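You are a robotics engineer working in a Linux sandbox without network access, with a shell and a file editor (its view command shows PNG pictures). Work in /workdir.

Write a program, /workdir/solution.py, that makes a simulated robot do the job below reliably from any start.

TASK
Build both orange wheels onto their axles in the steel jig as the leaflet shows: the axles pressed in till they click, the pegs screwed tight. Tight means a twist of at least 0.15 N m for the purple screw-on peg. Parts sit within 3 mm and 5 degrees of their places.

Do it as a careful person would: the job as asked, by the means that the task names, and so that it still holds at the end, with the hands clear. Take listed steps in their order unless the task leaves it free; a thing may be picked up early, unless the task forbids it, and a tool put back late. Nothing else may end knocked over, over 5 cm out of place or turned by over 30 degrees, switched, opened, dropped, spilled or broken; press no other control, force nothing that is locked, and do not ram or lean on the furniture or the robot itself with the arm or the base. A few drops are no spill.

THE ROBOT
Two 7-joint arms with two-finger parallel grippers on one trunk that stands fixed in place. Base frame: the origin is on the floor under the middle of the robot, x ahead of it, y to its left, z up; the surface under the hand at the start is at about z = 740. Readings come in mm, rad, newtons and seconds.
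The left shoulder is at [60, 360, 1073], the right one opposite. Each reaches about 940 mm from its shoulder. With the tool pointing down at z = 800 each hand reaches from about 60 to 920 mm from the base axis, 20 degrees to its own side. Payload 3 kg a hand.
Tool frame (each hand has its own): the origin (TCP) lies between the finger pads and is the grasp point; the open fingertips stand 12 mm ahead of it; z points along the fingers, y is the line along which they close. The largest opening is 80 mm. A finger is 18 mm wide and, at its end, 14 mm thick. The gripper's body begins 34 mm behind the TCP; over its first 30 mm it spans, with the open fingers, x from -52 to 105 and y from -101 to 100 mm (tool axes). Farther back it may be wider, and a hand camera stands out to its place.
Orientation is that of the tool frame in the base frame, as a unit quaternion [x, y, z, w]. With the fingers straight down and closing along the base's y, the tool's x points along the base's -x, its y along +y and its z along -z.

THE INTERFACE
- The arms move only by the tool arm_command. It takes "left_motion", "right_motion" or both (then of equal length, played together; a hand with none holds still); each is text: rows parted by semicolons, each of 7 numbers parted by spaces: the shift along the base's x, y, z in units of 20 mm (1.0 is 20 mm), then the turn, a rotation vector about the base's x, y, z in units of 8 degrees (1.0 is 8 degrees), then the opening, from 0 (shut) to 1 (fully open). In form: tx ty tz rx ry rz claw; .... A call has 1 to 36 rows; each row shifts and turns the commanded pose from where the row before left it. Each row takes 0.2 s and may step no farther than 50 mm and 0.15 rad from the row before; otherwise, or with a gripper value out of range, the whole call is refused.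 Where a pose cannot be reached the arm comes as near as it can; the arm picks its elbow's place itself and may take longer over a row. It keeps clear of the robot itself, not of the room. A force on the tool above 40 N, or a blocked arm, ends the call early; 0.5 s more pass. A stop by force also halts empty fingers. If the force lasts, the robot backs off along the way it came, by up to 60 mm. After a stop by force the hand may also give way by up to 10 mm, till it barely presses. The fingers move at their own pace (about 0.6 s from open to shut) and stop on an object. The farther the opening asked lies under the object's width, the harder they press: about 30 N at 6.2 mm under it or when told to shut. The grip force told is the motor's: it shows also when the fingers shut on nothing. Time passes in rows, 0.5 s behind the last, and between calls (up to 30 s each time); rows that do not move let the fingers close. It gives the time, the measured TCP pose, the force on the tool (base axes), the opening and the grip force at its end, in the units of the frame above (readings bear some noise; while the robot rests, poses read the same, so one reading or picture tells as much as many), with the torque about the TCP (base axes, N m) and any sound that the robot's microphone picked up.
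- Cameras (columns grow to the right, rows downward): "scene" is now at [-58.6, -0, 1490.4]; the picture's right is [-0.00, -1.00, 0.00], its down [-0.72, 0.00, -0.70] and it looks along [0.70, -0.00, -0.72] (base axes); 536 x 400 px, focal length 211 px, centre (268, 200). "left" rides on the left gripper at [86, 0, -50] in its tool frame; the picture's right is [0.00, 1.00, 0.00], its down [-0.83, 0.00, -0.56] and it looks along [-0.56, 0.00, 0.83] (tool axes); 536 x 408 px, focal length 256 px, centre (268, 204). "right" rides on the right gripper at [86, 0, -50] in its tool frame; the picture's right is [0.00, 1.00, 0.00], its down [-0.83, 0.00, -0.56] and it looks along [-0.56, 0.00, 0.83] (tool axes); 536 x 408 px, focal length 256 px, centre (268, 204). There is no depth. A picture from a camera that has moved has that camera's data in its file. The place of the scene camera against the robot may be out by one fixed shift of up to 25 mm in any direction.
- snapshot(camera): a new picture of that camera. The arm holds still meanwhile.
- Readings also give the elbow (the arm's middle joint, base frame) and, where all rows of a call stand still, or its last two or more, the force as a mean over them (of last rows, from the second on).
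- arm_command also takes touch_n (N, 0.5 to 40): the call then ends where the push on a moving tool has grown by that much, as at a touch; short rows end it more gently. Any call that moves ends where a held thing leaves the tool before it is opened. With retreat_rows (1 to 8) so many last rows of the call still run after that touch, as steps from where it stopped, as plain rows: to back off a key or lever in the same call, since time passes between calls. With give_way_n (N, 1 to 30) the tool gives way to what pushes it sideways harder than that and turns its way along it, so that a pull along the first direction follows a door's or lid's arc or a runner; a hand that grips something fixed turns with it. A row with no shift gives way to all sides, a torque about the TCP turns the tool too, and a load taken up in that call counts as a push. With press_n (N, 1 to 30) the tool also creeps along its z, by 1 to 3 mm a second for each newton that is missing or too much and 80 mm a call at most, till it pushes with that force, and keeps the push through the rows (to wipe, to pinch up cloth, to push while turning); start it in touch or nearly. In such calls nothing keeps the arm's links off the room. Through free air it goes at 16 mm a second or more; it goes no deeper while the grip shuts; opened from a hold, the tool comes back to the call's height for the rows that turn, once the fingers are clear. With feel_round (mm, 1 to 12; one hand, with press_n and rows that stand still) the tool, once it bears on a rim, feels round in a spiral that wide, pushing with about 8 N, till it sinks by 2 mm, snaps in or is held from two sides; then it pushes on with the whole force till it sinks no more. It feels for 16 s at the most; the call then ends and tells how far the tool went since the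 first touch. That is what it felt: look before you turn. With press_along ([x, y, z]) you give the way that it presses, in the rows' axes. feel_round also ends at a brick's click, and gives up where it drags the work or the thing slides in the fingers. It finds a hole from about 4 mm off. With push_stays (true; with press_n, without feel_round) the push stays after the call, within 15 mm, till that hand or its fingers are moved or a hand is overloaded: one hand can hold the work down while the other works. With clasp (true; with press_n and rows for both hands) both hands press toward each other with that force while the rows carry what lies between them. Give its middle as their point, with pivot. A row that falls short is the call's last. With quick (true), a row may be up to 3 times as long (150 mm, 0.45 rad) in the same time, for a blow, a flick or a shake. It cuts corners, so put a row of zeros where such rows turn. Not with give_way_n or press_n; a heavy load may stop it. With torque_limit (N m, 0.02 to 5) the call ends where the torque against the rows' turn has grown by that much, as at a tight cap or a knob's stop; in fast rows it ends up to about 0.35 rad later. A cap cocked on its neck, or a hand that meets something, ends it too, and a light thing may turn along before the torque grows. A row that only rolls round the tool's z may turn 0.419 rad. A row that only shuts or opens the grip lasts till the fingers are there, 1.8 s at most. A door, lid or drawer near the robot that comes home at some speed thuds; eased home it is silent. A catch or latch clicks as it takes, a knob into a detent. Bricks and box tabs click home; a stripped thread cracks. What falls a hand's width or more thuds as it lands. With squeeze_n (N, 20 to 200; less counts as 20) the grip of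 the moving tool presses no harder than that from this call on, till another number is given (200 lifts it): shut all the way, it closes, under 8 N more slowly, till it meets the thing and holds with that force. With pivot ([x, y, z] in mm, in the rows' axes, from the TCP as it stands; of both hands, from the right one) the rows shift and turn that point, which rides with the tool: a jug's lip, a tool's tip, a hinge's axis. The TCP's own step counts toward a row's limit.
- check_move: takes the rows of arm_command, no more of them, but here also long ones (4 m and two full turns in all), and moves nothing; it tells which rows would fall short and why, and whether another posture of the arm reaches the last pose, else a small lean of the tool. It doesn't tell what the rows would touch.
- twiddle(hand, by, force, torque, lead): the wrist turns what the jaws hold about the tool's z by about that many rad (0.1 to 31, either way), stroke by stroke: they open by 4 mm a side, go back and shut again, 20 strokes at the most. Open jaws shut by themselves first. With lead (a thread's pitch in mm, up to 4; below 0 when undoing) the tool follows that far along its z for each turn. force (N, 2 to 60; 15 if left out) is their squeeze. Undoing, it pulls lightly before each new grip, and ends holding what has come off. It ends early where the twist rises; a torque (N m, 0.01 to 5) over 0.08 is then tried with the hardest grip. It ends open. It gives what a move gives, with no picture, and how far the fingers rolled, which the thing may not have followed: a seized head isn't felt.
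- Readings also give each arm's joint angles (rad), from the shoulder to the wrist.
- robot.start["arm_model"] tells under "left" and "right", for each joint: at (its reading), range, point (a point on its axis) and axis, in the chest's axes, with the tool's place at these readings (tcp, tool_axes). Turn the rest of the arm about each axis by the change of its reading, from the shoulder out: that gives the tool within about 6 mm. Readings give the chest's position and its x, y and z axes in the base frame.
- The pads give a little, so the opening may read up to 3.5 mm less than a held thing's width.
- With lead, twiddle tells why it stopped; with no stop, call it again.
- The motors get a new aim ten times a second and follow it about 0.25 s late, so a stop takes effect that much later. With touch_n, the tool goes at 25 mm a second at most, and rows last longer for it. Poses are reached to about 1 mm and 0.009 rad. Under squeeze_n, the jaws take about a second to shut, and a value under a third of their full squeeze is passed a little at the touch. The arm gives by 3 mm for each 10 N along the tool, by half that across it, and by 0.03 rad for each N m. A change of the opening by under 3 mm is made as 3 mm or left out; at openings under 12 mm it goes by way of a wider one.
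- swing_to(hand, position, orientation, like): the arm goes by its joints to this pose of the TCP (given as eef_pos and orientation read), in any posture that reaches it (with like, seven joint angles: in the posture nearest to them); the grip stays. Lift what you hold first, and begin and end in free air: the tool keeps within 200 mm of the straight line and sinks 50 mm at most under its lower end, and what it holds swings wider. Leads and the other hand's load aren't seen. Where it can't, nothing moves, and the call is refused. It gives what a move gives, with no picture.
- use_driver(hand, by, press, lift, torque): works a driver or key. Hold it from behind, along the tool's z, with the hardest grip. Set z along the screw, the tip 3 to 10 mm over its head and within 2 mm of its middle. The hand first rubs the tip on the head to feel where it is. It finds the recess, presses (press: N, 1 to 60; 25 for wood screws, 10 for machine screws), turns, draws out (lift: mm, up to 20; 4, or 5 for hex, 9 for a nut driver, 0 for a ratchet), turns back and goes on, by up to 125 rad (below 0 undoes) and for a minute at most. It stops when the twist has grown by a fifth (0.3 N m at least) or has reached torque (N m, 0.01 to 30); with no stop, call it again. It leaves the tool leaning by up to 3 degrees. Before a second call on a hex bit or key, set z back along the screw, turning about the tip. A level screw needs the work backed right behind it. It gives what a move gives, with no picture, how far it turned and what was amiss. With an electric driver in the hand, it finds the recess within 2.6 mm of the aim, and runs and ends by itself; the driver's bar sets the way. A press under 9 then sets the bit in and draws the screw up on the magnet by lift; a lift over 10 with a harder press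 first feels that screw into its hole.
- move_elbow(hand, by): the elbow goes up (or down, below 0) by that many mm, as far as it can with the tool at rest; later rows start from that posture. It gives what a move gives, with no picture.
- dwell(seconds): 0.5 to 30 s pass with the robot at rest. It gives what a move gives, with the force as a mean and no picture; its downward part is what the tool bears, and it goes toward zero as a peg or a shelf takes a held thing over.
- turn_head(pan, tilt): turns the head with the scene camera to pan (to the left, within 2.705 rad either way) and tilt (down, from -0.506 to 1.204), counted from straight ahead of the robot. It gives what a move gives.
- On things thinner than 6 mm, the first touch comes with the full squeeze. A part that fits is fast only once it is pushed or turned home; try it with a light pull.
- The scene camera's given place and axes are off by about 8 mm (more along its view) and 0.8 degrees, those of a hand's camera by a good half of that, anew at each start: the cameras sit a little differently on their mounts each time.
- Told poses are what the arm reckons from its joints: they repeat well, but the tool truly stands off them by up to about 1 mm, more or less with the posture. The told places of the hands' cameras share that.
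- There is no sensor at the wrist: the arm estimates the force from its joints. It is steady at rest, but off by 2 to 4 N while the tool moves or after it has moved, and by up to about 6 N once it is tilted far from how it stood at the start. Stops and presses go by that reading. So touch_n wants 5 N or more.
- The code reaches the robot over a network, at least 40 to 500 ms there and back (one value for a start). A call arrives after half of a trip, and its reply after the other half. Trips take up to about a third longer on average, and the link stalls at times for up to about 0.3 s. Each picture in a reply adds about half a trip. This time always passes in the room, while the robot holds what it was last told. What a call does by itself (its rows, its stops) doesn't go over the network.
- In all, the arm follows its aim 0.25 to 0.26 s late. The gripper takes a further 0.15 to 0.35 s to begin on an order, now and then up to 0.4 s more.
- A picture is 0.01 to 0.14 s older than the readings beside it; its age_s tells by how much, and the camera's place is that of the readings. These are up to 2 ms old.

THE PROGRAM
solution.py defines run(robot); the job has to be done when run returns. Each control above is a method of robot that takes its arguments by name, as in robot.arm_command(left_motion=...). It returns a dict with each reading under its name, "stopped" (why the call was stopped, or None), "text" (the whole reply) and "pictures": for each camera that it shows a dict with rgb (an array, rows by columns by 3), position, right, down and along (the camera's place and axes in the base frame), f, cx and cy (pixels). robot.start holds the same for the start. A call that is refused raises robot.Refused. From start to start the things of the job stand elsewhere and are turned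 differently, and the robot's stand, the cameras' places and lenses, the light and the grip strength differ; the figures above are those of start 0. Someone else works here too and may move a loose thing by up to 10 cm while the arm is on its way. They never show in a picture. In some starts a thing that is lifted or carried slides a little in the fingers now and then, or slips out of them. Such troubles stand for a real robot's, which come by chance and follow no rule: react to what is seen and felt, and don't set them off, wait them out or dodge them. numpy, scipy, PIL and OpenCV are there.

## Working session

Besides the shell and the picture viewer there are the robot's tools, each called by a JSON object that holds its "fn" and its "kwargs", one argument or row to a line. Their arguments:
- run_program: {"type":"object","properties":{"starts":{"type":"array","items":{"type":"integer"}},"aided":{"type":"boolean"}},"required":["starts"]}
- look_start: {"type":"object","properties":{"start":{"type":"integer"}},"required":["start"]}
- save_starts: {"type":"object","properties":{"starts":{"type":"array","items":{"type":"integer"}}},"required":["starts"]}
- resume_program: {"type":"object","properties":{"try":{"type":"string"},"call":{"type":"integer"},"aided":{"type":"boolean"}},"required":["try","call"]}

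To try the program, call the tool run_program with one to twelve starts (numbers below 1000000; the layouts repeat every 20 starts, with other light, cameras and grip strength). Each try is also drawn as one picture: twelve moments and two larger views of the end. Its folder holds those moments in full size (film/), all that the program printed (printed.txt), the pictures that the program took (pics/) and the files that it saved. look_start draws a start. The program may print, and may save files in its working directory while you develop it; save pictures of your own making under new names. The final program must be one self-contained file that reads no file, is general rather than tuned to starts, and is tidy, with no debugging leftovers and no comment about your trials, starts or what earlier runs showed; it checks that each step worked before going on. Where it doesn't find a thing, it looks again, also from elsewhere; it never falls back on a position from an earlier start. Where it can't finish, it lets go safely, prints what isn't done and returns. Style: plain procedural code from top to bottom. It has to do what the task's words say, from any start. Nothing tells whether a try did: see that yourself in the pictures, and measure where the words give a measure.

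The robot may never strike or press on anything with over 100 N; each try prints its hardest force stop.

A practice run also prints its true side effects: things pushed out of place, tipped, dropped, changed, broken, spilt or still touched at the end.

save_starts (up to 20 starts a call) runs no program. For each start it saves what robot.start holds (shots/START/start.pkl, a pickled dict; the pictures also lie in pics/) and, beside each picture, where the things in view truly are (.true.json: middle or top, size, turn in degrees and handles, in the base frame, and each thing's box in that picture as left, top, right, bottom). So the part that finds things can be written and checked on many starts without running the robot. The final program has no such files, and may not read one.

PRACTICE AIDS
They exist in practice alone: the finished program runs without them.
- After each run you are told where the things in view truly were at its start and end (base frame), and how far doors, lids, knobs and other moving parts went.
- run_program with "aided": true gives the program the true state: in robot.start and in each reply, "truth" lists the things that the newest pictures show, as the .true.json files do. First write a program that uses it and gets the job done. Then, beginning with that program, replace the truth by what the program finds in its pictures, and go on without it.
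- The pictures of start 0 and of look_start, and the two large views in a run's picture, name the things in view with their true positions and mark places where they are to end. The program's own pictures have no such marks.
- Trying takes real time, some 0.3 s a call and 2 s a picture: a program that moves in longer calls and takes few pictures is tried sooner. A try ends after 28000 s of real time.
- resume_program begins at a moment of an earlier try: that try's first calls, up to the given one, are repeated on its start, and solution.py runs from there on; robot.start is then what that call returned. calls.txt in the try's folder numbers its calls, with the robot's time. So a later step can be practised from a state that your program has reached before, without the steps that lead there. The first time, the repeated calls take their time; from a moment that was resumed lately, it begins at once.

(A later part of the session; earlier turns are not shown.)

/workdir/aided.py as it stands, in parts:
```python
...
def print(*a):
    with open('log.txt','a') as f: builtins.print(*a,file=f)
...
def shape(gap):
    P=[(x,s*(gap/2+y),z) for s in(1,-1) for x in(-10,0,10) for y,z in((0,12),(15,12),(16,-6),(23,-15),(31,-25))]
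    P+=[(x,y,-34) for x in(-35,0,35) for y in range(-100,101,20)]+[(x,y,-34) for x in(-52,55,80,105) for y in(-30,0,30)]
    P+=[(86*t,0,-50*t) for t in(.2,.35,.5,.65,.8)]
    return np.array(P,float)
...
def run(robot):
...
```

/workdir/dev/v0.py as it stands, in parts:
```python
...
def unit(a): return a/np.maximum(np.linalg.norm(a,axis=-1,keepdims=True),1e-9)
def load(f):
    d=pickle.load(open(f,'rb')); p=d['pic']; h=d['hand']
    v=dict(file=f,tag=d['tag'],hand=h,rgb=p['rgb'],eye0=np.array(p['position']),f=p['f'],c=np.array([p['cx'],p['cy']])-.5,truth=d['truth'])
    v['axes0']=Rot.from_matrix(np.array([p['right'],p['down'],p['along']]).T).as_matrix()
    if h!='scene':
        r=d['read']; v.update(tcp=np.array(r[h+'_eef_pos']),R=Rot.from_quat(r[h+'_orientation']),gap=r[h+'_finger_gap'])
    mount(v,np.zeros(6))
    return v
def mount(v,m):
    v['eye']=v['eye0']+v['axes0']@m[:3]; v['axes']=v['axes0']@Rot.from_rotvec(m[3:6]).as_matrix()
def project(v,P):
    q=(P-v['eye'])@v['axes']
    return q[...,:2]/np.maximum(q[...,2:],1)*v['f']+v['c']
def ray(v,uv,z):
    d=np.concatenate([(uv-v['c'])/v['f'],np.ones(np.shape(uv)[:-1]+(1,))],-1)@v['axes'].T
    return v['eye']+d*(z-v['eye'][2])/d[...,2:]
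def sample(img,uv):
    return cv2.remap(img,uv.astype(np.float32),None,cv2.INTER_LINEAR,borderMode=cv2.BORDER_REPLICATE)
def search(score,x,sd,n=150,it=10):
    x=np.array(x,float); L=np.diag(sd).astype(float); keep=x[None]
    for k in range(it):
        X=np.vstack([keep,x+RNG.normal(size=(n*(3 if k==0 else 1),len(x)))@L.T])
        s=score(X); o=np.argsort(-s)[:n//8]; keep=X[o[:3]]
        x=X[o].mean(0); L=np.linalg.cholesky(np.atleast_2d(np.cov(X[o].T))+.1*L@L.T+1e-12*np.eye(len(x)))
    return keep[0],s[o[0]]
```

View /tmp/a.png

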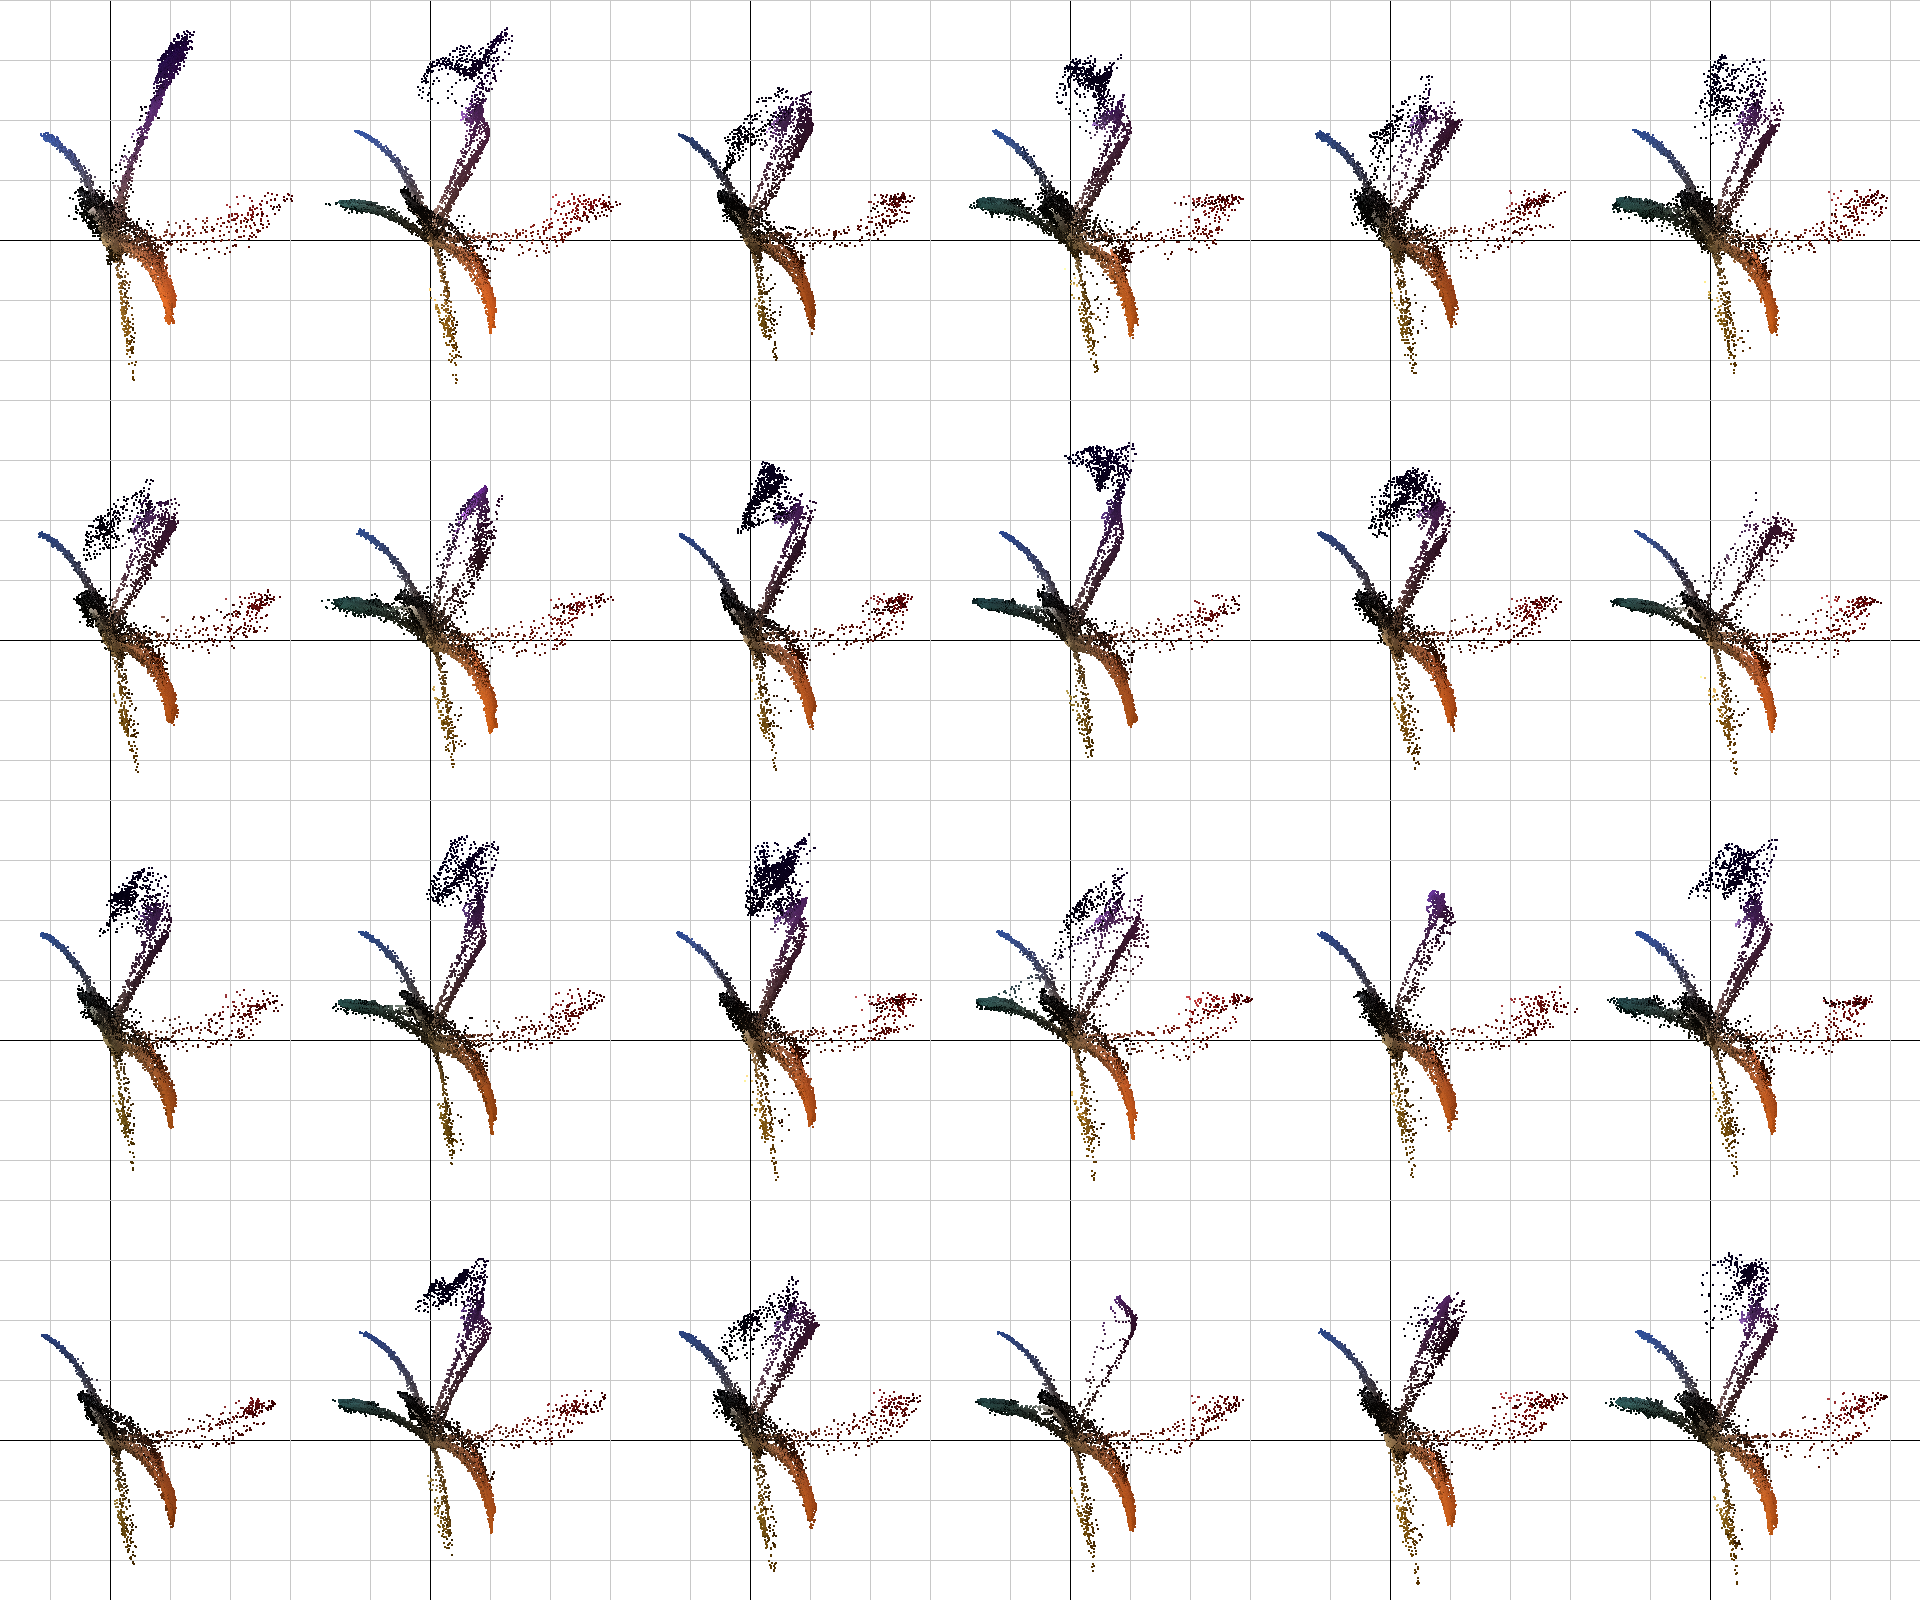

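```bash
cd /workdir/dev && cat > v1.py <<'E'
from v0 import *
def ramp(x,a,b): return np.clip((x-a)/(b-a),0,1)
HUES={'red':(10,24,.3,.8),'purple':(74,28,.2,.7),'blue':(122,17,.45,.85),'orange':(-42,24,.2,.6),'gold':(-80,17,.15,.5)}
def prep(v,wood=(.215,-.33)):
    L=np.log(cv2.GaussianBlur(v['rgb'].astype(np.float32),(0,0),.7)+12)
    a=L[...,0]-L[...,1]-wood[0]; b=L[...,2]-L[...,1]-wood[1]
    hue=np.degrees(np.arctan2(b,a)); sat=np.hypot(a,b)
    for k,(h,w,s0,s1) in HUES.items(): v[k]=(ramp(np.abs(hue-h),w+4,w-4)*ramp(sat,s0,s1)).astype(np.float32)
    v['light']=L.mean(2)
    gx=cv2.Scharr(L,-1,1,0)/32; gy=cv2.Scharr(L,-1,0,1)/32
    t=((gx*gx+gy*gy).sum(2)+.04**2); t=np.sqrt(t)*(np.sqrt(t)+.15)
    v['edge']=np.dstack([(gx*gx-gy*gy).sum(2)/t,2*(gx*gy).sum(2)/t]).astype(np.float32)
    return v
PHI=np.linspace(0,2*np.pi,28,endpoint=False)+.1
# cylinders (r,z0,z1), rings (r,z,facing)
SH={'gold':dict(cyl=[(8,-4.5,4.5)],ring=[(4.8,4.5,1),(4.8,-4.5,-1)],hue='gold'),
    'red':dict(cyl=[(8,-7.5,7.5)],ring=[(4.8,7.5,1),(4.8,-7.5,-1)],hue='red'),
    'bearing':dict(cyl=[(11,-3.5,3.5)],ring=[(9.5,3.5,1),(6.2,3.5,1)],hue='blue'),
}
def curves(v,sh,P,A):
    d=v['eye']-P; H=(d*A).sum(1,keepdims=True); U=d-H*A; D=np.linalg.norm(U,axis=1,keepdims=True); U=unit(U); V=np.cross(A,U)
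    B=np.stack([U,V,A],1)
    def at(r,phi,z): return project(v,P[:,None]+np.stack(np.broadcast_arrays(r*np.cos(phi),r*np.sin(phi),z),-1)@B)
    def loop(r,z):
        q=at(r,PHI,z); t=(np.roll(q,-1,1)-np.roll(q,1,1))/2; n=t[...,::-1]*[1,-1]
        return q,n*np.sign((n*(q-q.mean(1,keepdims=True))).sum(-1,keepdims=True))
    out=[]
    for r,z0,z1 in sh['cyl']:
        near=D*np.cos(PHI)>r
        for z,front in((z0,H<z0),(z1,H>z1)):
            out.append((*loop(r,z),near|front,(near^front)*1.))
        p0=np.arccos(np.minimum(r/D,1))
        for s in(1,-1):
            zs=z0+(z1-z0)*(np.arange(8)+.5)/8
            q=at(r,s*p0,zs); n=np.gradient(q,axis=1)[...,::-1]*[1,-1]
            n=n*np.sign((n*(q-at(0,p0,zs))).sum(-1,keepdims=True)); vis=np.repeat(D>r,8,1)
            out.append((q,n,vis,vis*1.))
    for k,(r,z,s) in enumerate(sh['ring']):
        vis=np.repeat((H-z)*s>0,len(PHI),1); out.append((*loop(r,z),vis,vis*0.))
    if sh['hue']=='blue':
        out=[(q,n,vis,s*0) for q,n,vis,s in out[:-2]]+[(*out[-2][:3],out[-2][2]*1.),(*out[-1][:3],out[-1][2]*-1.)]
    return [np.concatenate(x,1) for x in zip(*out)]
def score(v,sh,P,A,parts=False):
    q,n,vis,sil=curves(v,sh,P,A); w=np.linalg.norm(n,axis=-1); n=n/(w[...,None]+1e-9); w=w*vis
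    e=sample(v['edge'],q); e=e[...,0]*(n[...,0]**2-n[...,1]**2)+e[...,1]*2*n[...,0]*n[...,1]
    e=(e*w).sum(1)/w.sum(1)
    m=v[sh['hue']]
    c=sum(sample(m,q-n*k)-sample(m,q+n*k) for k in(1,2.2))/2
    c=(c*w*sil).sum(1)/((w*np.abs(sil)).sum(1)+1e-6)
    return (e,c) if parts else e+c
def draw(v,sh,P,A,img,sc,off=(0,0),col=(0,255,0)):
    q,n,vis,sil=curves(v,sh,np.array([P]),np.array([A]))
    for p in q[vis]: cv2.circle(img,tuple(np.round(((p+.5-off)*sc-.5)*16).astype(int)),16,col,-1,cv2.LINE_AA,4)
E
cat > feat.py <<'E'
from v1 import *
import sys,os
from multiprocessing import Pool
def one(run):
    out=[]
    for f in sorted(glob.glob(run+'/s*.pkl')):
        if 'scene' in f or 'stuck' in f or 'felt' in f or 'grip' in f or 'high' in f: continue
        v=prep(load(f))
        for t in v['truth']:
            k=[k for k in SH if k+' ' in t['name']+' ']
            if not k or t.get('foot_top_z',[0])[0]!=760 or t['tilt']>1: continue
            k=k[0]; sh=SH[k]; P=np.r_[t['centre'][:2],760+sh['cyl'][0][2]]
            uv=project(v,P); dist=np.linalg.norm(P-v['eye'])
            if not(30<uv[0]<506 and 30<uv[1]<290) or dist>330: continue
            ax=unit(P-v['eye']); e1=unit(np.cross(ax,v['axes'][:,0])); B=np.array([e1,np.cross(ax,e1),ax])
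            m=cv2.GaussianBlur(v[sh['hue']],(0,0),7*256/dist); yy,xx=np.mgrid[:408,:536]; m*=np.hypot(xx-uv[0],yy-uv[1])<18*256/dist
            if m.max()<.1: continue
            uv=np.unravel_index(m.argmax(),m.shape)[::-1]; P0=ray(v,np.array(uv),P[2])
            x,s=search(lambda X:score(v,sh,P0+X@B,np.tile(Z,(len(X),1))),[0,0,0],[1.2,1.2,6],n=60,it=8)
            Q=P0+x@B; top=Z*sh['cyl'][0][2]*(k=='bearing')
            out.append(dict(file=f,hand=v['hand'],kind=k,P=P+top,uv=project(v,Q+top),s=s,eye0=v['eye0'],axes0=v['axes0'],f=v['f'],c=v['c'],dist=np.linalg.norm(Q+top-v['eye'])))
    pickle.dump(out,open('feat_%s.pkl'%run.split('start')[-1],'wb')); return len(out)
print(Pool(2).map(one,sorted(glob.glob('../runs/008*'))))
E
export OMP_NUM_THREADS=1 OPENBLAS_NUM_THREADS=1; time python feat.py
cat > cal0.py <<'E'
from v1 import *
np.set_printoptions(precision=2,suppress=True,linewidth=200)
M={}
for f in sorted(glob.glob('feat_*.pkl')):
    F=pickle.load(open(f,'rb'))
    for h in('left','right'):
        G=[g for g in F if g['hand']==h and g['s']>.8]
        E=np.array([(g['P']-g['eye0'])@g['axes0'] for g in G]); Ax=np.array([g['axes0'] for g in G]); uv=np.array([(g['uv']-g['c'])/g['f'] for g in G])
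        def cam(m): return (E+m[6:9]@Ax-m[:3])@Rot.from_rotvec(m[3:6]).as_matrix()
        def res(m,free):
            q=cam(m); p=q[:,:2]/q[:,2:]; p=p*(1+m[9]+m[10]*(p*p).sum(1,keepdims=True))
            return np.r_[((p-uv)*q[:,2:]).ravel(),m[6:9]*.3,m[9:]*(1 if free else 1e5)]
        for free in(1,0):
            r=least_squares(res,np.zeros(11),args=(free,),loss='soft_l1',f_scale=.3,x_scale='jac'); m=r.x; e=np.abs(r.fun[:-5])
            print(f[5:7],h[0],len(G),m[:3],np.degrees(m[3:6]),m[6:9],m[9:]*100,'res',np.percentile(e,[50,90,98]))
        M[f[5:7],h]=m
pickle.dump(M,open('ref.pkl','wb'))
E
python cal0.py
```

```text
[88, 87, 84, 87, 89, 97, 93, 85, 97, 102, 87, 85]
22 l 49 [-0.96 -3.64 -9.24] [-0.12 -0.07 -0.05] [ 0.08 -1.24 -0.02] [-0.12  0.42] res [0.12 0.29 0.45]
22 l 49 [-0.98 -3.56 -9.05] [-0.1  -0.05 -0.05] [ 0.12 -1.18 -0.03] [0. 0.] res [0.13 0.3  0.52]
22 r 35 [-1.81  0.26 10.59] [-0.06 -0.14 -0.14] [-0.06  1.42  0.04] [-0.44 -0.67] res [0.12 0.41 0.64]
22 r 35 [-1.97  0.1   9.46] [-0.11 -0.1  -0.15] [0.01 1.38 0.02] [-0. -0.] res [0.15 0.41 0.77]
23 l 47 [ 2.24 -3.43 -4.74] [ 0.05 -0.17 -0.06] [ 1.19 -0.19  0.03] [-0.19  0.39] res [0.14 0.38 0.59]
23 l 47 [ 2.25 -3.36 -4.73] [ 0.07 -0.16 -0.06] [ 1.22 -0.17  0.02] [0. 0.] res [0.12 0.39 0.59]
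23 r 38 [-1.16 -1.93 -0.46] [-0.38  0.5   0.01] [-0.68  1.13  0.04] [0.15 0.52] res [0.14 0.42 0.92]
23 r 38 [-1.09 -1.88  0.1 ] [-0.36  0.48  0.01] [-0.7   1.14  0.08] [0. 0.] res [0.13 0.43 1.  ]
24 l 43 [ 0.9  -3.77  5.79] [-0.14 -0.04 -0.4 ] [-0.69 -0.69  0.05] [-0.04  0.11] res [0.16 0.43 0.85]
24 l 43 [ 0.91 -3.74  5.85] [-0.13 -0.04 -0.4 ] [-0.68 -0.68  0.04] [-0.  0.] res [0.16 0.44 0.83]
24 r 37 [3.63 2.06 2.42] [ 0.31  0.37 -0.33] [1.12 0.12 0.02] [0.1  0.27] res [0.1  0.39 0.62]
24 r 37 [3.69 2.03 2.73] [ 0.31  0.35 -0.34] [1.1  0.12 0.01] [0. 0.] res [0.13 0.35 0.7 ]
26 l 47 [-1.45 -2.11 -1.27] [-0.26  0.12 -0.31] [-0.72 -0.51  0.04] [ 0.07 -0.07] res [0.14 0.28 0.39]
26 l 47 [-1.46 -2.12 -1.21] [-0.26  0.13 -0.31] [-0.73 -0.51  0.04] [ 0. -0.] res [0.14 0.28 0.41]
26 r 33 [-4.92  1.74 -5.51] [ 0.11  0.2  -0.03] [ 1.38 -0.16 -0.02] [-0.05  0.42] res [0.12 0.28 0.75]
26 r 33 [-4.93  1.74 -5.38] [ 0.11  0.21 -0.03] [ 1.37 -0.16 -0.01] [0. 0.] res [0.1  0.32 0.76]
27 l 48 [-4.36  3.11  3.53] [-0.26 -0.25  0.03] [ 0.71 -0.76 -0.01] [-0.53  0.43] res [0.12 0.39 0.56]
27 l 48 [-4.22  3.13  3.05] [-0.26 -0.29  0.03] [ 0.75 -0.73 -0.02] [-0.  0.] res [0.11 0.4  0.66]
27 r 37 [  1.62  -0.5  -15.88] [ 0.03  0.02 -0.38] [-0.37  0.99 -0.03] [ 0.06 -0.28] res [0.13 0.36 0.45]
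27 r 37 [  1.58  -0.51 -15.95] [ 0.02  0.03 -0.38] [-0.37  1.   -0.03] [-0. -0.] res [0.15 0.35 0.45]
28 l 53 [-1.59 -0.45  2.26] [ 0.31 -0.28  1.16] [-1.49  0.05  0.02] [-0.11  0.23] res [0.19 0.54 0.84]
28 l 53 [-1.59 -0.45  2.32] [ 0.31 -0.29  1.16] [-1.49  0.05  0.01] [-0.  0.] res [0.19 0.56 0.94]
28 r 38 [-4.8   0.99 -2.11] [-0.13 -0.2   0.07] [ 1.4  -0.34  0.64] [-0.18  0.  ] res [0.13 0.33 0.43]
28 r 38 [-4.84  0.9  -2.25] [-0.14 -0.19  0.07] [ 1.42 -0.33  0.47] [-0. -0.] res [0.13 0.35 0.45]
29 l 50 [ 0.73  2.64 -8.04] [-0.19  0.18 -0.09] [ 0.14 -0.19  0.32] [0.04 0.68] res [0.18 0.44 0.63]
29 l 50 [ 0.75  2.7  -7.34] [-0.15  0.19 -0.1 ] [ 0.16 -0.08  0.27] [0. 0.] res [0.19 0.48 0.65]
29 r 38 [-1.44  8.14  7.97] [-0.54 -0.05  0.27] [-0.87  0.16 -0.72] [ 0.08 -0.2 ] res [0.15 0.38 0.54]
29 r 38 [-1.45  8.16  7.9 ] [-0.54 -0.05  0.27] [-0.88  0.16 -0.68] [ 0. -0.] res [0.15 0.37 0.54]
31 l 42 [-0.08 -2.68  8.25] [ 0.1  -0.11 -0.08] [ 0.63 -0.67  0.  ] [0.09 0.12] res [0.13 0.33 0.52]
31 l 42 [-0.11 -2.68  8.5 ] [ 0.1  -0.11 -0.08] [ 0.62 -0.66  0.  ] [0. 0.] res [0.13 0.32 0.53]
31 r 38 [-2.07 -4.07 -2.37] [-0.32 -0.32 -0.42] [0.82 1.15 0.04] [0.36 0.09] res [0.12 0.3  0.42]
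31 r 38 [-1.95 -4.06 -1.76] [-0.31 -0.36 -0.42] [0.8  1.14 0.03] [0. 0.] res [0.11 0.32 0.4 ]
32 l 51 [-1.93 -6.14 -2.  ] [ 0.22  0.29 -0.03] [-0.28 -0.88  1.97] [-0.51  0.05] res [0.12 0.34 0.69]
32 l 51 [-1.84 -6.24 -2.73] [ 0.2   0.25 -0.02] [-0.26 -0.93  1.85] [-0. -0.] res [0.12 0.36 0.69]
32 r 41 [-1.08  1.47  2.05] [ 0.38 -0.28  0.11] [ 1.14  0.27 -0.45] [-0.44  0.64] res [0.1  0.41 0.63]
32 r 41 [-1.14  1.29  2.09] [ 0.37 -0.25  0.11] [ 1.18  0.26 -0.81] [-0.  0.] res [0.12 0.43 0.64]
33 l 47 [2.64 0.25 0.75] [0.09 0.21 0.41] [0.94 0.42 0.04] [-0.72  0.74] res [0.12 0.35 0.5 ]
33 l 47 [2.71 0.39 0.24] [0.13 0.18 0.41] [1.   0.44 0.02] [-0.  0.] res [0.12 0.34 0.66]
33 r 49 [ 3.65 -0.9  -0.28] [ 0.3  -0.41  0.16] [-0.97  0.52 -0.05] [-0.23 -0.1 ] res [0.14 0.38 0.57]
33 r 49 [ 3.6  -0.83 -0.68] [ 0.31 -0.4   0.16] [-0.93  0.51 -0.06] [-0. -0.] res [0.16 0.38 0.59]
35 l 47 [ 2.66 -0.11  1.25] [ 0.04  0.27 -0.05] [ 0.81 -0.71  0.07] [-0.07  0.2 ] res [0.15 0.41 0.62]
35 l 47 [ 2.66 -0.07  1.32] [ 0.05  0.28 -0.05] [ 0.83 -0.69  0.06] [0. 0.] res [0.17 0.41 0.68]
35 r 36 [ 1.78  2.37 -8.91] [0.09 0.56 0.19] [-0.83  1.01 -0.04] [ 0.02 -0.27] res [0.12 0.46 0.58]
35 r 36 [ 1.74  2.35 -9.05] [0.09 0.57 0.18] [-0.82  1.01 -0.02] [-0. -0.] res [0.12 0.45 0.57]
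37 l 44 [-3.95 -2.44  8.94] [ 0.27 -0.39  0.56] [-0.19 -0.36  0.16] [-0.55 -0.43] res [0.13 0.36 0.62]
37 l 44 [-3.91 -2.65  7.6 ] [ 0.2  -0.39  0.57] [-0.16 -0.38  0.16] [-0. -0.] res [0.12 0.4  0.87]
37 r 35 [ 0.51 -2.51  0.59] [-0.02 -0.39  0.43] [ 1.47  1.13 -0.  ] [0.02 0.63] res [0.12 0.28 0.46]
37 r 35 [ 0.47 -2.61  1.03] [-0.04 -0.37  0.43] [ 1.43  1.13 -0.02] [0. 0.] res [0.13 0.34 0.78]
real	0m18.056s
user	0m34.154s
sys	0m0.873s
```

```bash
cd /workdir/dev && cat > geo.py <<'E'
from v1 import *
M=pickle.load(open('ref.pkl','rb'))
def get(f):
    v=load(f); m=M[f.split('start')[1][:2],v['hand']]; mount(v,m); v['off']=m[6:9]; return v
def grid(img,x0,y0,sc,step=5):
    img=np.ascontiguousarray(img.astype(np.uint8))
    for k in range(-100,100,step):
        x=int((k-x0)*sc); y=int((k-y0)*sc)
        if 0<=x<img.shape[1]: img[::3,x]=(0,255,0); cv2.putText(img,str(k),(x+2,12),0,.4,(255,255,0))
        if 0<=y<img.shape[0]: img[y,::3]=(0,255,0); cv2.putText(img,str(k),(2,y-2),0,.4,(255,255,0))
    return img
if __name__=='__main__':
    rows=[]
    for tag in('survey0','survey2'):
        V=[get(f) for f in sorted(glob.glob('../runs/008*/s*%s.pkl'%tag))]
        b,a=np.mgrid[-16:16:1/14,-6:26:1/14]; T=[]
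        for s in(1,-1):
          for pl in(0,1):
            T.append(grid(np.mean([sample(v['rgb'],project(v,v['tcp']+(np.dstack([a*0+9,s*(a+v['gap']/2),b]) if pl==0 else np.dstack([b,s*(a+v['gap']/2),a*0-6]))@v['R'].as_matrix().T)) for v in V],0),-6,-16,14))
        rows.append(np.hstack(T))
    cv2.imwrite('/tmp/a.png',np.vstack(rows)[...,::-1])
E
python geo.py
```

```text
(no output)
```

View /tmp/a.png

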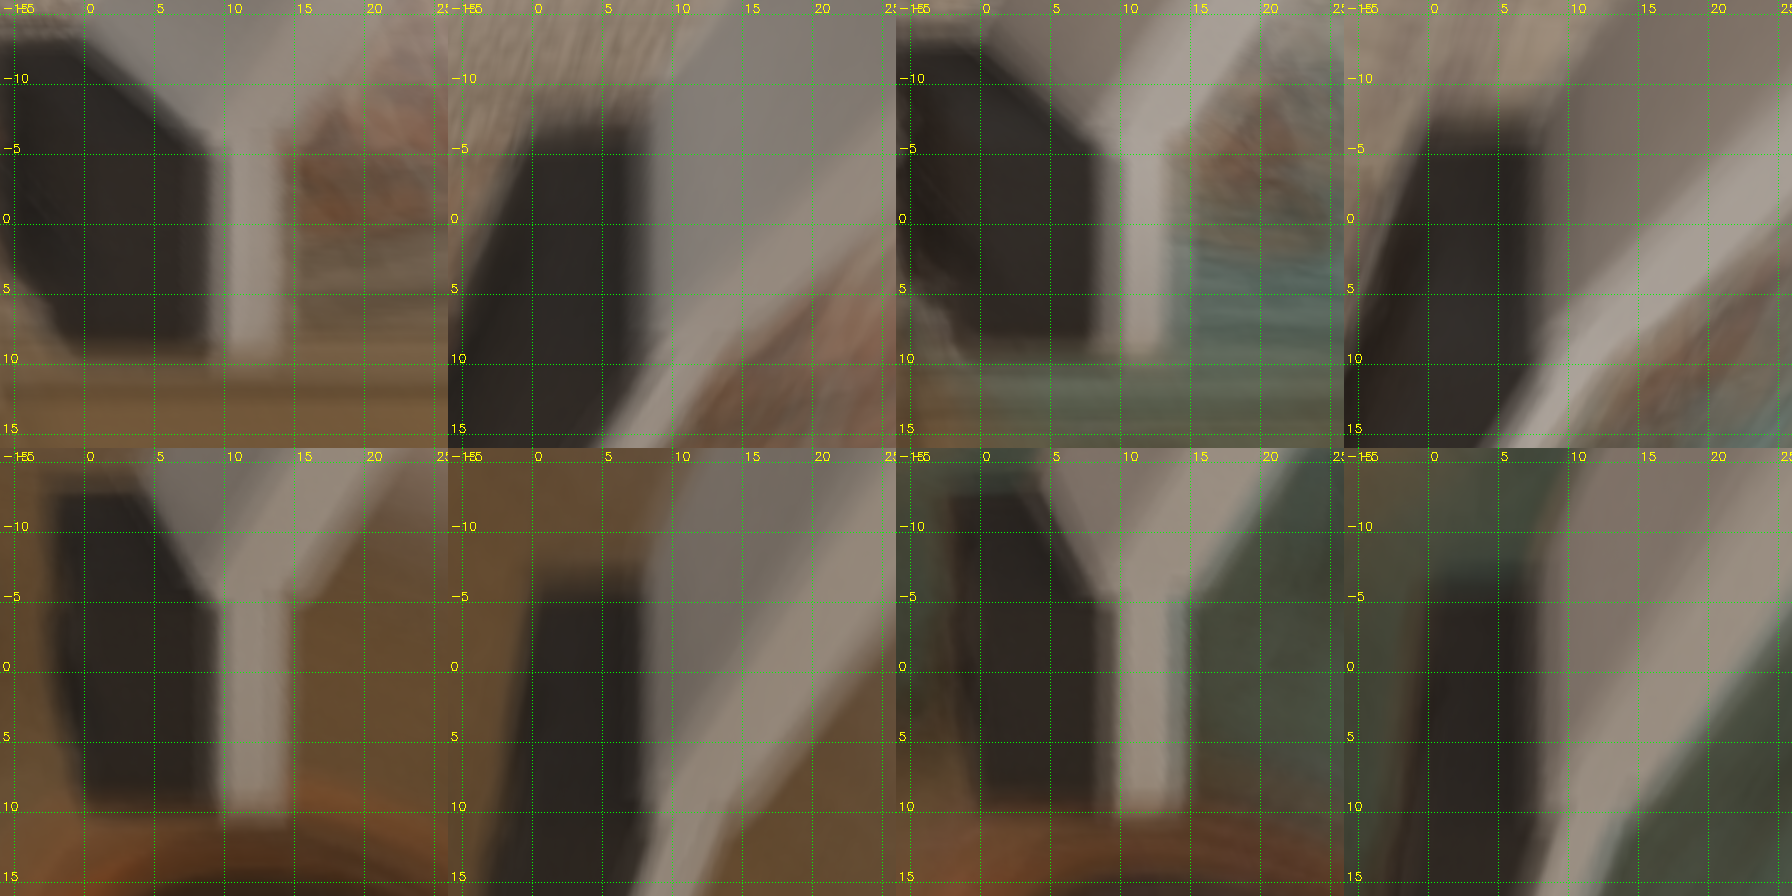

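```bash
cd /workdir/dev && cat > pad0.py <<'E'
from geo import *
np.set_printoptions(precision=2,suppress=True,linewidth=200)
def padpts(gap,g):
    y0,y1,zt,zb,xb=g; t=np.linspace(.08,.92,8)[:,None]; segs=[]
    for s in(1,-1):
        for a,b,n in(((9,y0,zt),(9,y0,zb),(0,.45,0)),((xb,y1,zt),(9,y1,zt),(0,.55,0)),((9,1,zb),(9,y0,zb),(0,0,.55)),((xb,1,zt),(xb,y1,zt),(0,0,-.5))):
            p=np.add(a,t*np.subtract(b,a))+[0,gap/2,0]; segs.append(np.stack([p-n,p+n])*[1,s,1])
    return np.concatenate(segs,1)
G0=[9.6,8,-6,9.6,-7.5]
def padscore(v,X,g=G0):
    Q=padpts(v['gap'],g); Rm=v['R'].as_matrix()
    a,b=[sample(v['light'],project(v,v['tcp']+(q+X[:,None])@Rm.T)) for q in Q]
    return np.tanh((b-a)/1.5).mean(1)
if __name__=='__main__':
  for run in('22','27'):
    for f in sorted(glob.glob('../runs/008_start%s/s*.pkl'%run))[:60]:
        if 'scene' in f: continue
        v=prep(get(f))
        if v['hand']!='left': continue
        x,s=search(lambda X:padscore(v,X),[0,0,0],[1,1,1])
        print(f[-22:].ljust(24),v['gap'],v['R'].inv().apply(v['eye0']-v['tcp']),x,round(s,2))
E
python pad0.py
```

```text
_start22/s001_high.pkl   80.0 [ 85.6   -0.87 -52.  ] [-1.42 -0.41  0.14] 0.47
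art22/s004_survey0.pkl   80.0 [ 85.8   -0.97 -51.73] [-1.31 -0.52  0.18] 0.41
art22/s005_survey1.pkl   80.0 [ 85.22  -0.37 -52.  ] [-1.78  0.14  0.11] 0.45
art22/s006_survey2.pkl   30.2 [ 86.38  -0.61 -51.52] [-1.06 -0.37  0.8 ] 0.37
art22/s007_survey3.pkl   79.8 [ 85.33  -1.4  -51.81] [-1.77 -0.96  0.2 ] 0.45
t22/s017_black_far.pkl   44.8 [ 85.58  -0.86 -51.53] [-1.77 -0.39  0.6 ] 0.46
2/s018_black_above.pkl   19.8 [ 85.51  -0.56 -51.73] [-2.24 -0.27  0.73] 0.44
22/s019_black_grip.pkl   7.0 [ 85.34  -0.83 -51.53] [-3.04 -0.48  1.1 ] 0.43
22/s020_black_over.pkl   7.0 [ 85.07  -0.2  -51.65] [-2.66  0.27  1.06] 0.46
22/s021_black_done.pkl   20.0 [ 85.11  -0.52 -52.23] [-2.63  0.07  0.35] 0.43
art22/s029_red_far.pkl   45.0 [ 85.66  -0.73 -51.74] [-1.65 -0.21  0.49] 0.45
t22/s030_red_above.pkl   28.0 [ 85.24  -0.89 -51.83] [-2.69 -0.44  0.64] 0.37
rt22/s031_red_grip.pkl   15.0 [ 85.64  -0.93 -51.64] [-2.2  -0.4   0.63] 0.25
rt22/s032_red_over.pkl   15.0 [ 85.14  -0.33 -51.8 ] [-2.22  0.15  0.63] 0.45
t22/s033_red_stuck.pkl   15.0 [ 85.2   -0.25 -51.7 ] [-2.26  0.23  0.83] 0.46
rt22/s034_red_felt.pkl   15.0 [ 85.36  -0.43 -51.78] [-2.11  0.06  0.63] 0.44
rt22/s035_red_done.pkl   28.0 [ 84.86  -0.61 -52.04] [-2.21 -0.11  0.42] 0.42
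2/s036_bearing_far.pkl   45.0 [ 85.65  -0.87 -51.73] [-1.59 -0.31  0.4 ] 0.41
s037_bearing_above.pkl   34.0 [ 85.42  -1.04 -51.93] [-1.8  -0.6   0.24] 0.43
/s038_bearing_grip.pkl   20.8 [ 85.57  -0.66 -51.83] [-2.75 -0.19  0.85] 0.37
/s039_bearing_over.pkl   20.8 [ 85.33  -0.68 -51.93] [-2.53 -0.11  0.59] 0.46
s040_bearing_stuck.pkl   20.8 [ 85.43  -0.94 -51.63] [-2.34 -0.33  1.05] 0.49
/s041_bearing_felt.pkl   20.5 [ 85.43  -0.46 -51.84] [-1.88  0.04  0.5 ] 0.46
/s042_bearing_done.pkl   33.8 [ 85.53  -0.73 -51.74] [-2.08 -0.14  0.82] 0.5
rt22/s048_tube_far.pkl   44.8 [ 85.62  -1.06 -51.69] [-1.96 -0.51  0.73] 0.35
22/s049_tube_above.pkl   23.8 [ 85.72  -0.95 -51.89] [-2.19 -0.39  0.66] 0.44
t22/s050_tube_grip.pkl   11.5 [ 85.62  -1.06 -51.79] [-2.63 -0.48  0.81] 0.37
t22/s051_tube_over.pkl   11.5 [ 85.19  -0.43 -51.87] [-2.95  0.27  0.98] 0.47
t22/s052_tube_done.pkl   24.5 [ 85.62  -0.86 -52.64] [-2.01 -0.46  0.04] 0.49
2/s058_scooter_far.pkl   45.5 [ 86.01  -0.92 -51.72] [-1.7 -0.5  0.4] 0.38
s059_scooter_above.pkl   35.5 [ 85.79  -1.21 -51.6 ] [-2.14 -0.69  0.68] 0.28
/s060_scooter_grip.pkl   31.0 [ 85.91  -0.72 -51.69] [-1.88 -0.34  0.45] 0.31
_start27/s001_high.pkl   79.9 [ 85.59  -0.83 -52.04] [-1.37 -1.36 -0.24] 0.55
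art27/s004_survey0.pkl   79.9 [ 85.2   -1.   -51.73] [-1.9  -1.41 -0.16] 0.52
art27/s005_survey1.pkl   79.9 [ 84.65   0.09 -51.49] [-2.44 -0.13  0.08] 0.54
art27/s006_survey2.pkl   29.8 [ 86.32  -1.07 -51.42] [-1.08 -1.46  0.34] 0.42
art27/s007_survey3.pkl   79.7 [ 85.73  -0.26 -51.7 ] [-1.33 -0.52 -0.07] 0.55
t27/s017_black_far.pkl   44.9 [ 85.51  -0.28 -51.43] [-1.91 -0.75  0.41] 0.54
7/s018_black_above.pkl   19.7 [ 85.25  -0.53 -51.84] [-2.08 -0.98 -0.08] 0.53
27/s019_black_grip.pkl   7.2 [ 85.49  -0.38 -51.54] [-2.21 -0.75  0.49] 0.51
27/s020_black_over.pkl   7.2 [ 85.39  -0.08 -51.49] [-2.09 -0.46  0.43] 0.57
27/s021_black_done.pkl   20.2 [ 85.22   0.08 -52.01] [-2.33 -0.43 -0.2 ] 0.54
art27/s027_red_far.pkl   45.1 [ 85.32  -0.77 -51.72] [-1.77 -1.15 -0.02] 0.52
t27/s028_red_above.pkl   28.3 [ 85.42  -0.78 -52.02] [-2.11 -1.19 -0.06] 0.46
rt27/s029_red_grip.pkl   15.4 [ 85.43  -0.58 -51.52] [-2.36 -1.02  0.44] 0.3
rt27/s030_red_over.pkl   15.4 [ 85.33   0.08 -51.59] [-2.31 -0.36  0.45] 0.52
t27/s031_red_stuck.pkl   15.1 [ 85.05   0.07 -51.66] [-2.34 -0.4   0.18] 0.57
rt27/s032_red_felt.pkl   14.9 [ 85.12  -0.33 -51.62] [-2.41 -0.71  0.35] 0.52
rt27/s033_red_done.pkl   27.8 [ 85.    -0.14 -52.22] [-2.3  -0.48 -0.44] 0.54
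7/s034_bearing_far.pkl   44.9 [ 85.27  -0.66 -51.25] [-2.2  -1.14  0.41] 0.47
s035_bearing_above.pkl   33.8 [ 85.5   -0.38 -51.55] [-1.72 -0.84  0.13] 0.49
/s036_bearing_grip.pkl   21.1 [ 85.59  -0.49 -51.35] [-2.35 -0.91  0.65] 0.43
/s037_bearing_over.pkl   21.1 [ 85.42  -0.46 -51.57] [-2.11 -0.86  0.43] 0.56
/s038_bearing_done.pkl   34.1 [ 85.36  -0.55 -52.33] [-2.19 -0.91 -0.46] 0.58
rt27/s046_tube_far.pkl   45.1 [ 85.12  -0.63 -51.78] [-2.28 -1.19  0.24] 0.39
27/s047_tube_above.pkl   24.0 [ 85.72  -0.32 -51.58] [-1.86 -0.86  0.38] 0.38
t27/s048_tube_grip.pkl   11.5 [ 85.52  -0.52 -51.78] [-2.23 -1.03  0.2 ] 0.34
t27/s049_tube_over.pkl   11.5 [ 85.13  -0.79 -51.87] [-2.27 -1.02  0.01] 0.56
27/s050_tube_stuck.pkl   11.5 [ 85.2   -0.38 -51.67] [-2.26 -0.59  0.37] 0.58
t27/s051_tube_felt.pkl   11.5 [ 85.41  -0.43 -51.5 ] [-2.18 -0.7   0.46] 0.51
t27/s052_tube_done.pkl   23.5 [ 85.09  -0.43 -51.57] [-2.26 -0.83  0.4 ] 0.58
7/s058_scooter_far.pkl   44.6 [ 85.33  -0.47 -52.01] [-1.95 -1.04 -0.17] 0.45
s059_scooter_above.pkl   34.6 [ 85.53  -0.48 -51.71] [-2.13 -0.97  0.01] 0.31
/s060_scooter_grip.pkl   31.4 [ 85.76  -0.1  -51.71] [-1.84 -0.58  0.1 ] 0.35
```

```bash
cd /workdir/dev && cat > pad1.py <<'E'
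from geo import *
np.set_printoptions(precision=2,suppress=True,linewidth=200)
for s in range(0,20,3):
    d=pickle.load(open(f'../shots/{s}/start.pkl','rb'))
    print(s,*[Rot.from_quat(d[h+'_orientation']).inv().apply(d['pictures'][h]['position']-np.array(d[h+'_eef_pos'])) for h in('left','right')],
      *[(Rot.from_quat(d[h+'_orientation']).inv()*Rot.from_matrix(np.array([d['pictures'][h][k] for k in('right','down','along')]).T)).as_euler('xyz',degrees=True) for h in('left','right')])
N={}
for run in sorted(glob.glob('../runs/008*')):
    V=[load(f) for f in sorted(glob.glob(run+'/s*.pkl')) if 'scene' not in f]
    for h in('left','right'):
        W=[v for v in V if v['hand']==h and 'grip' in v['tag']]
        t=np.array([v['R'].inv().apply(v['eye0']-v['tcp']) for v in W]); R=Rot.concatenate([v['R'].inv()*Rot.from_matrix(v['axes0']) for v in W])
        N[run[-2:],h]=(np.median(t,0),R.mean()); print(run[-2:],h,np.median(t,0),t.std(0),R.mean().as_euler('xyz',degrees=True),R.as_euler('xyz',degrees=True).std(0))
pickle.dump(N,open('nom.pkl','wb'))
E
python pad1.py
```

```text
0 [ 85.6   -0.33 -51.6 ] [ 86.7   1.2 -49.9] [-34.17   0.03  90.03] [-34.21   0.05  89.95]
3 [ 87.2   0.8 -52. ] [ 85.6   -1.03 -49.5 ] [-34.27   0.01  90.06] [-34.29   0.03  90.11]
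6 [ 86.4    0.97 -51.4 ] [ 86.1  -1.2 -49.7] [-34.23   0.    90.09] [-34.27  -0.02  90.01]
9 [ 85.1   -0.07 -51.6 ] [ 87.5   0.5 -49.7] [-34.25   0.06  89.97] [-34.24   0.01  89.96]
12 [ 86.8  -0.1 -51.5] [ 85.6   -0.03 -49.9 ] [-34.2    0.03  90.03] [-34.26   0.05  90.12]
15 [ 87.5   -0.13 -51.62] [ 85.2  -1.2 -49.8] [-34.19   0.03  89.96] [-34.17  -0.07  89.96]
18 [ 86.9  -0.5 -51.7] [ 84.9    0.13 -49.9 ] [-34.28   0.01  90.11] [-34.24   0.02  90.1 ]
22 left [ 85.6   -0.9  -51.72] [0.2  0.13 0.1 ] [-34.23   0.04  90.  ] [0.04 0.05 0.03]
22 right [ 85.88   1.43 -49.68] [0.19 0.11 0.15] [-34.24   0.07  90.03] [0.05 0.03 0.05]
23 left [ 85.15  -0.17 -51.74] [0.14 0.17 0.09] [-34.27   0.08  89.89] [0.04 0.05 0.03]
23 right [ 87.06   1.05 -49.48] [0.22 0.18 0.17] [-34.3    0.09  89.91] [0.03 0.04 0.05]
24 left [ 86.86  -0.68 -51.56] [0.16 0.17 0.19] [-34.21  -0.    89.99] [0.03 0.05 0.03]
24 right [ 85.08   0.1  -49.59] [0.16 0.23 0.09] [-34.21  -0.    90.  ] [0.05 0.05 0.04]
26 left [ 87.06  -0.52 -51.8 ] [0.17 0.2  0.14] [-34.18   0.04  90.01] [0.03 0.03 0.03]
26 right [ 84.89  -0.36 -49.77] [0.14 0.11 0.13] [-34.22   0.03  89.96] [0.04 0.05 0.02]
27 left [ 85.46  -0.5  -51.54] [0.12 0.18 0.12] [-34.24  -0.07  90.04] [0.03 0.06 0.04]
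27 right [ 84.11   1.16 -46.26] [0.12 0.12 0.16] [-34.2   -0.02  90.04] [0.02 0.05 0.05]
28 left [ 86.94  -0.24 -51.54] [0.14 0.16 0.25] [-34.13   0.02  89.97] [0.03 0.03 0.03]
28 right [ 85.27  -0.45 -49.84] [0.15 0.15 0.09] [-34.14  -0.    89.99] [0.04 0.04 0.04]
29 left [ 85.48  -0.   -51.21] [0.21 0.25 0.08] [-34.15  -0.02  90.  ] [0.06 0.03 0.03]
29 right [ 89.2    0.74 -48.31] [0.23 0.12 0.24] [-34.14   0.02  90.03] [0.06 0.03 0.05]
31 left [ 86.03  -0.7  -51.37] [0.37 0.2  0.17] [-34.24   0.07  90.03] [0.05 0.05 0.04]
31 right [ 85.95   0.89 -49.78] [0.21 0.13 0.2 ] [-34.25   0.06  90.06] [0.04 0.04 0.04]
32 left [ 86.07  -1.01 -51.71] [0.22 0.24 0.16] [-34.21  -0.04  90.01] [0.03 0.04 0.04]
32 right [ 85.41   1.26 -49.66] [0.17 0.16 0.2 ] [-34.19  -0.05  90.01] [0.04 0.05 0.03]
33 left [ 85.38   0.4  -51.48] [0.11 0.18 0.12] [-34.24   0.04  90.06] [0.05 0.04 0.04]
33 right [ 87.35   0.43 -49.71] [0.11 0.27 0.18] [-34.27   0.05  90.08] [0.05 0.04 0.02]
35 left [ 85.23  -0.13 -51.71] [0.18 0.18 0.12] [-34.22   0.    90.05] [0.04 0.05 0.03]
35 right [ 86.91   1.21 -49.73] [0.11 0.16 0.13] [-34.25   0.01  90.05] [0.04 0.06 0.05]
37 left [ 86.53  -0.94 -51.43] [0.25 0.18 0.12] [-34.22   0.09  89.96] [0.05 0.02 0.04]
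37 right [ 85.28   0.51 -49.94] [0.13 0.24 0.23] [-34.24   0.08  89.95] [0.04 0.03 0.03]
```

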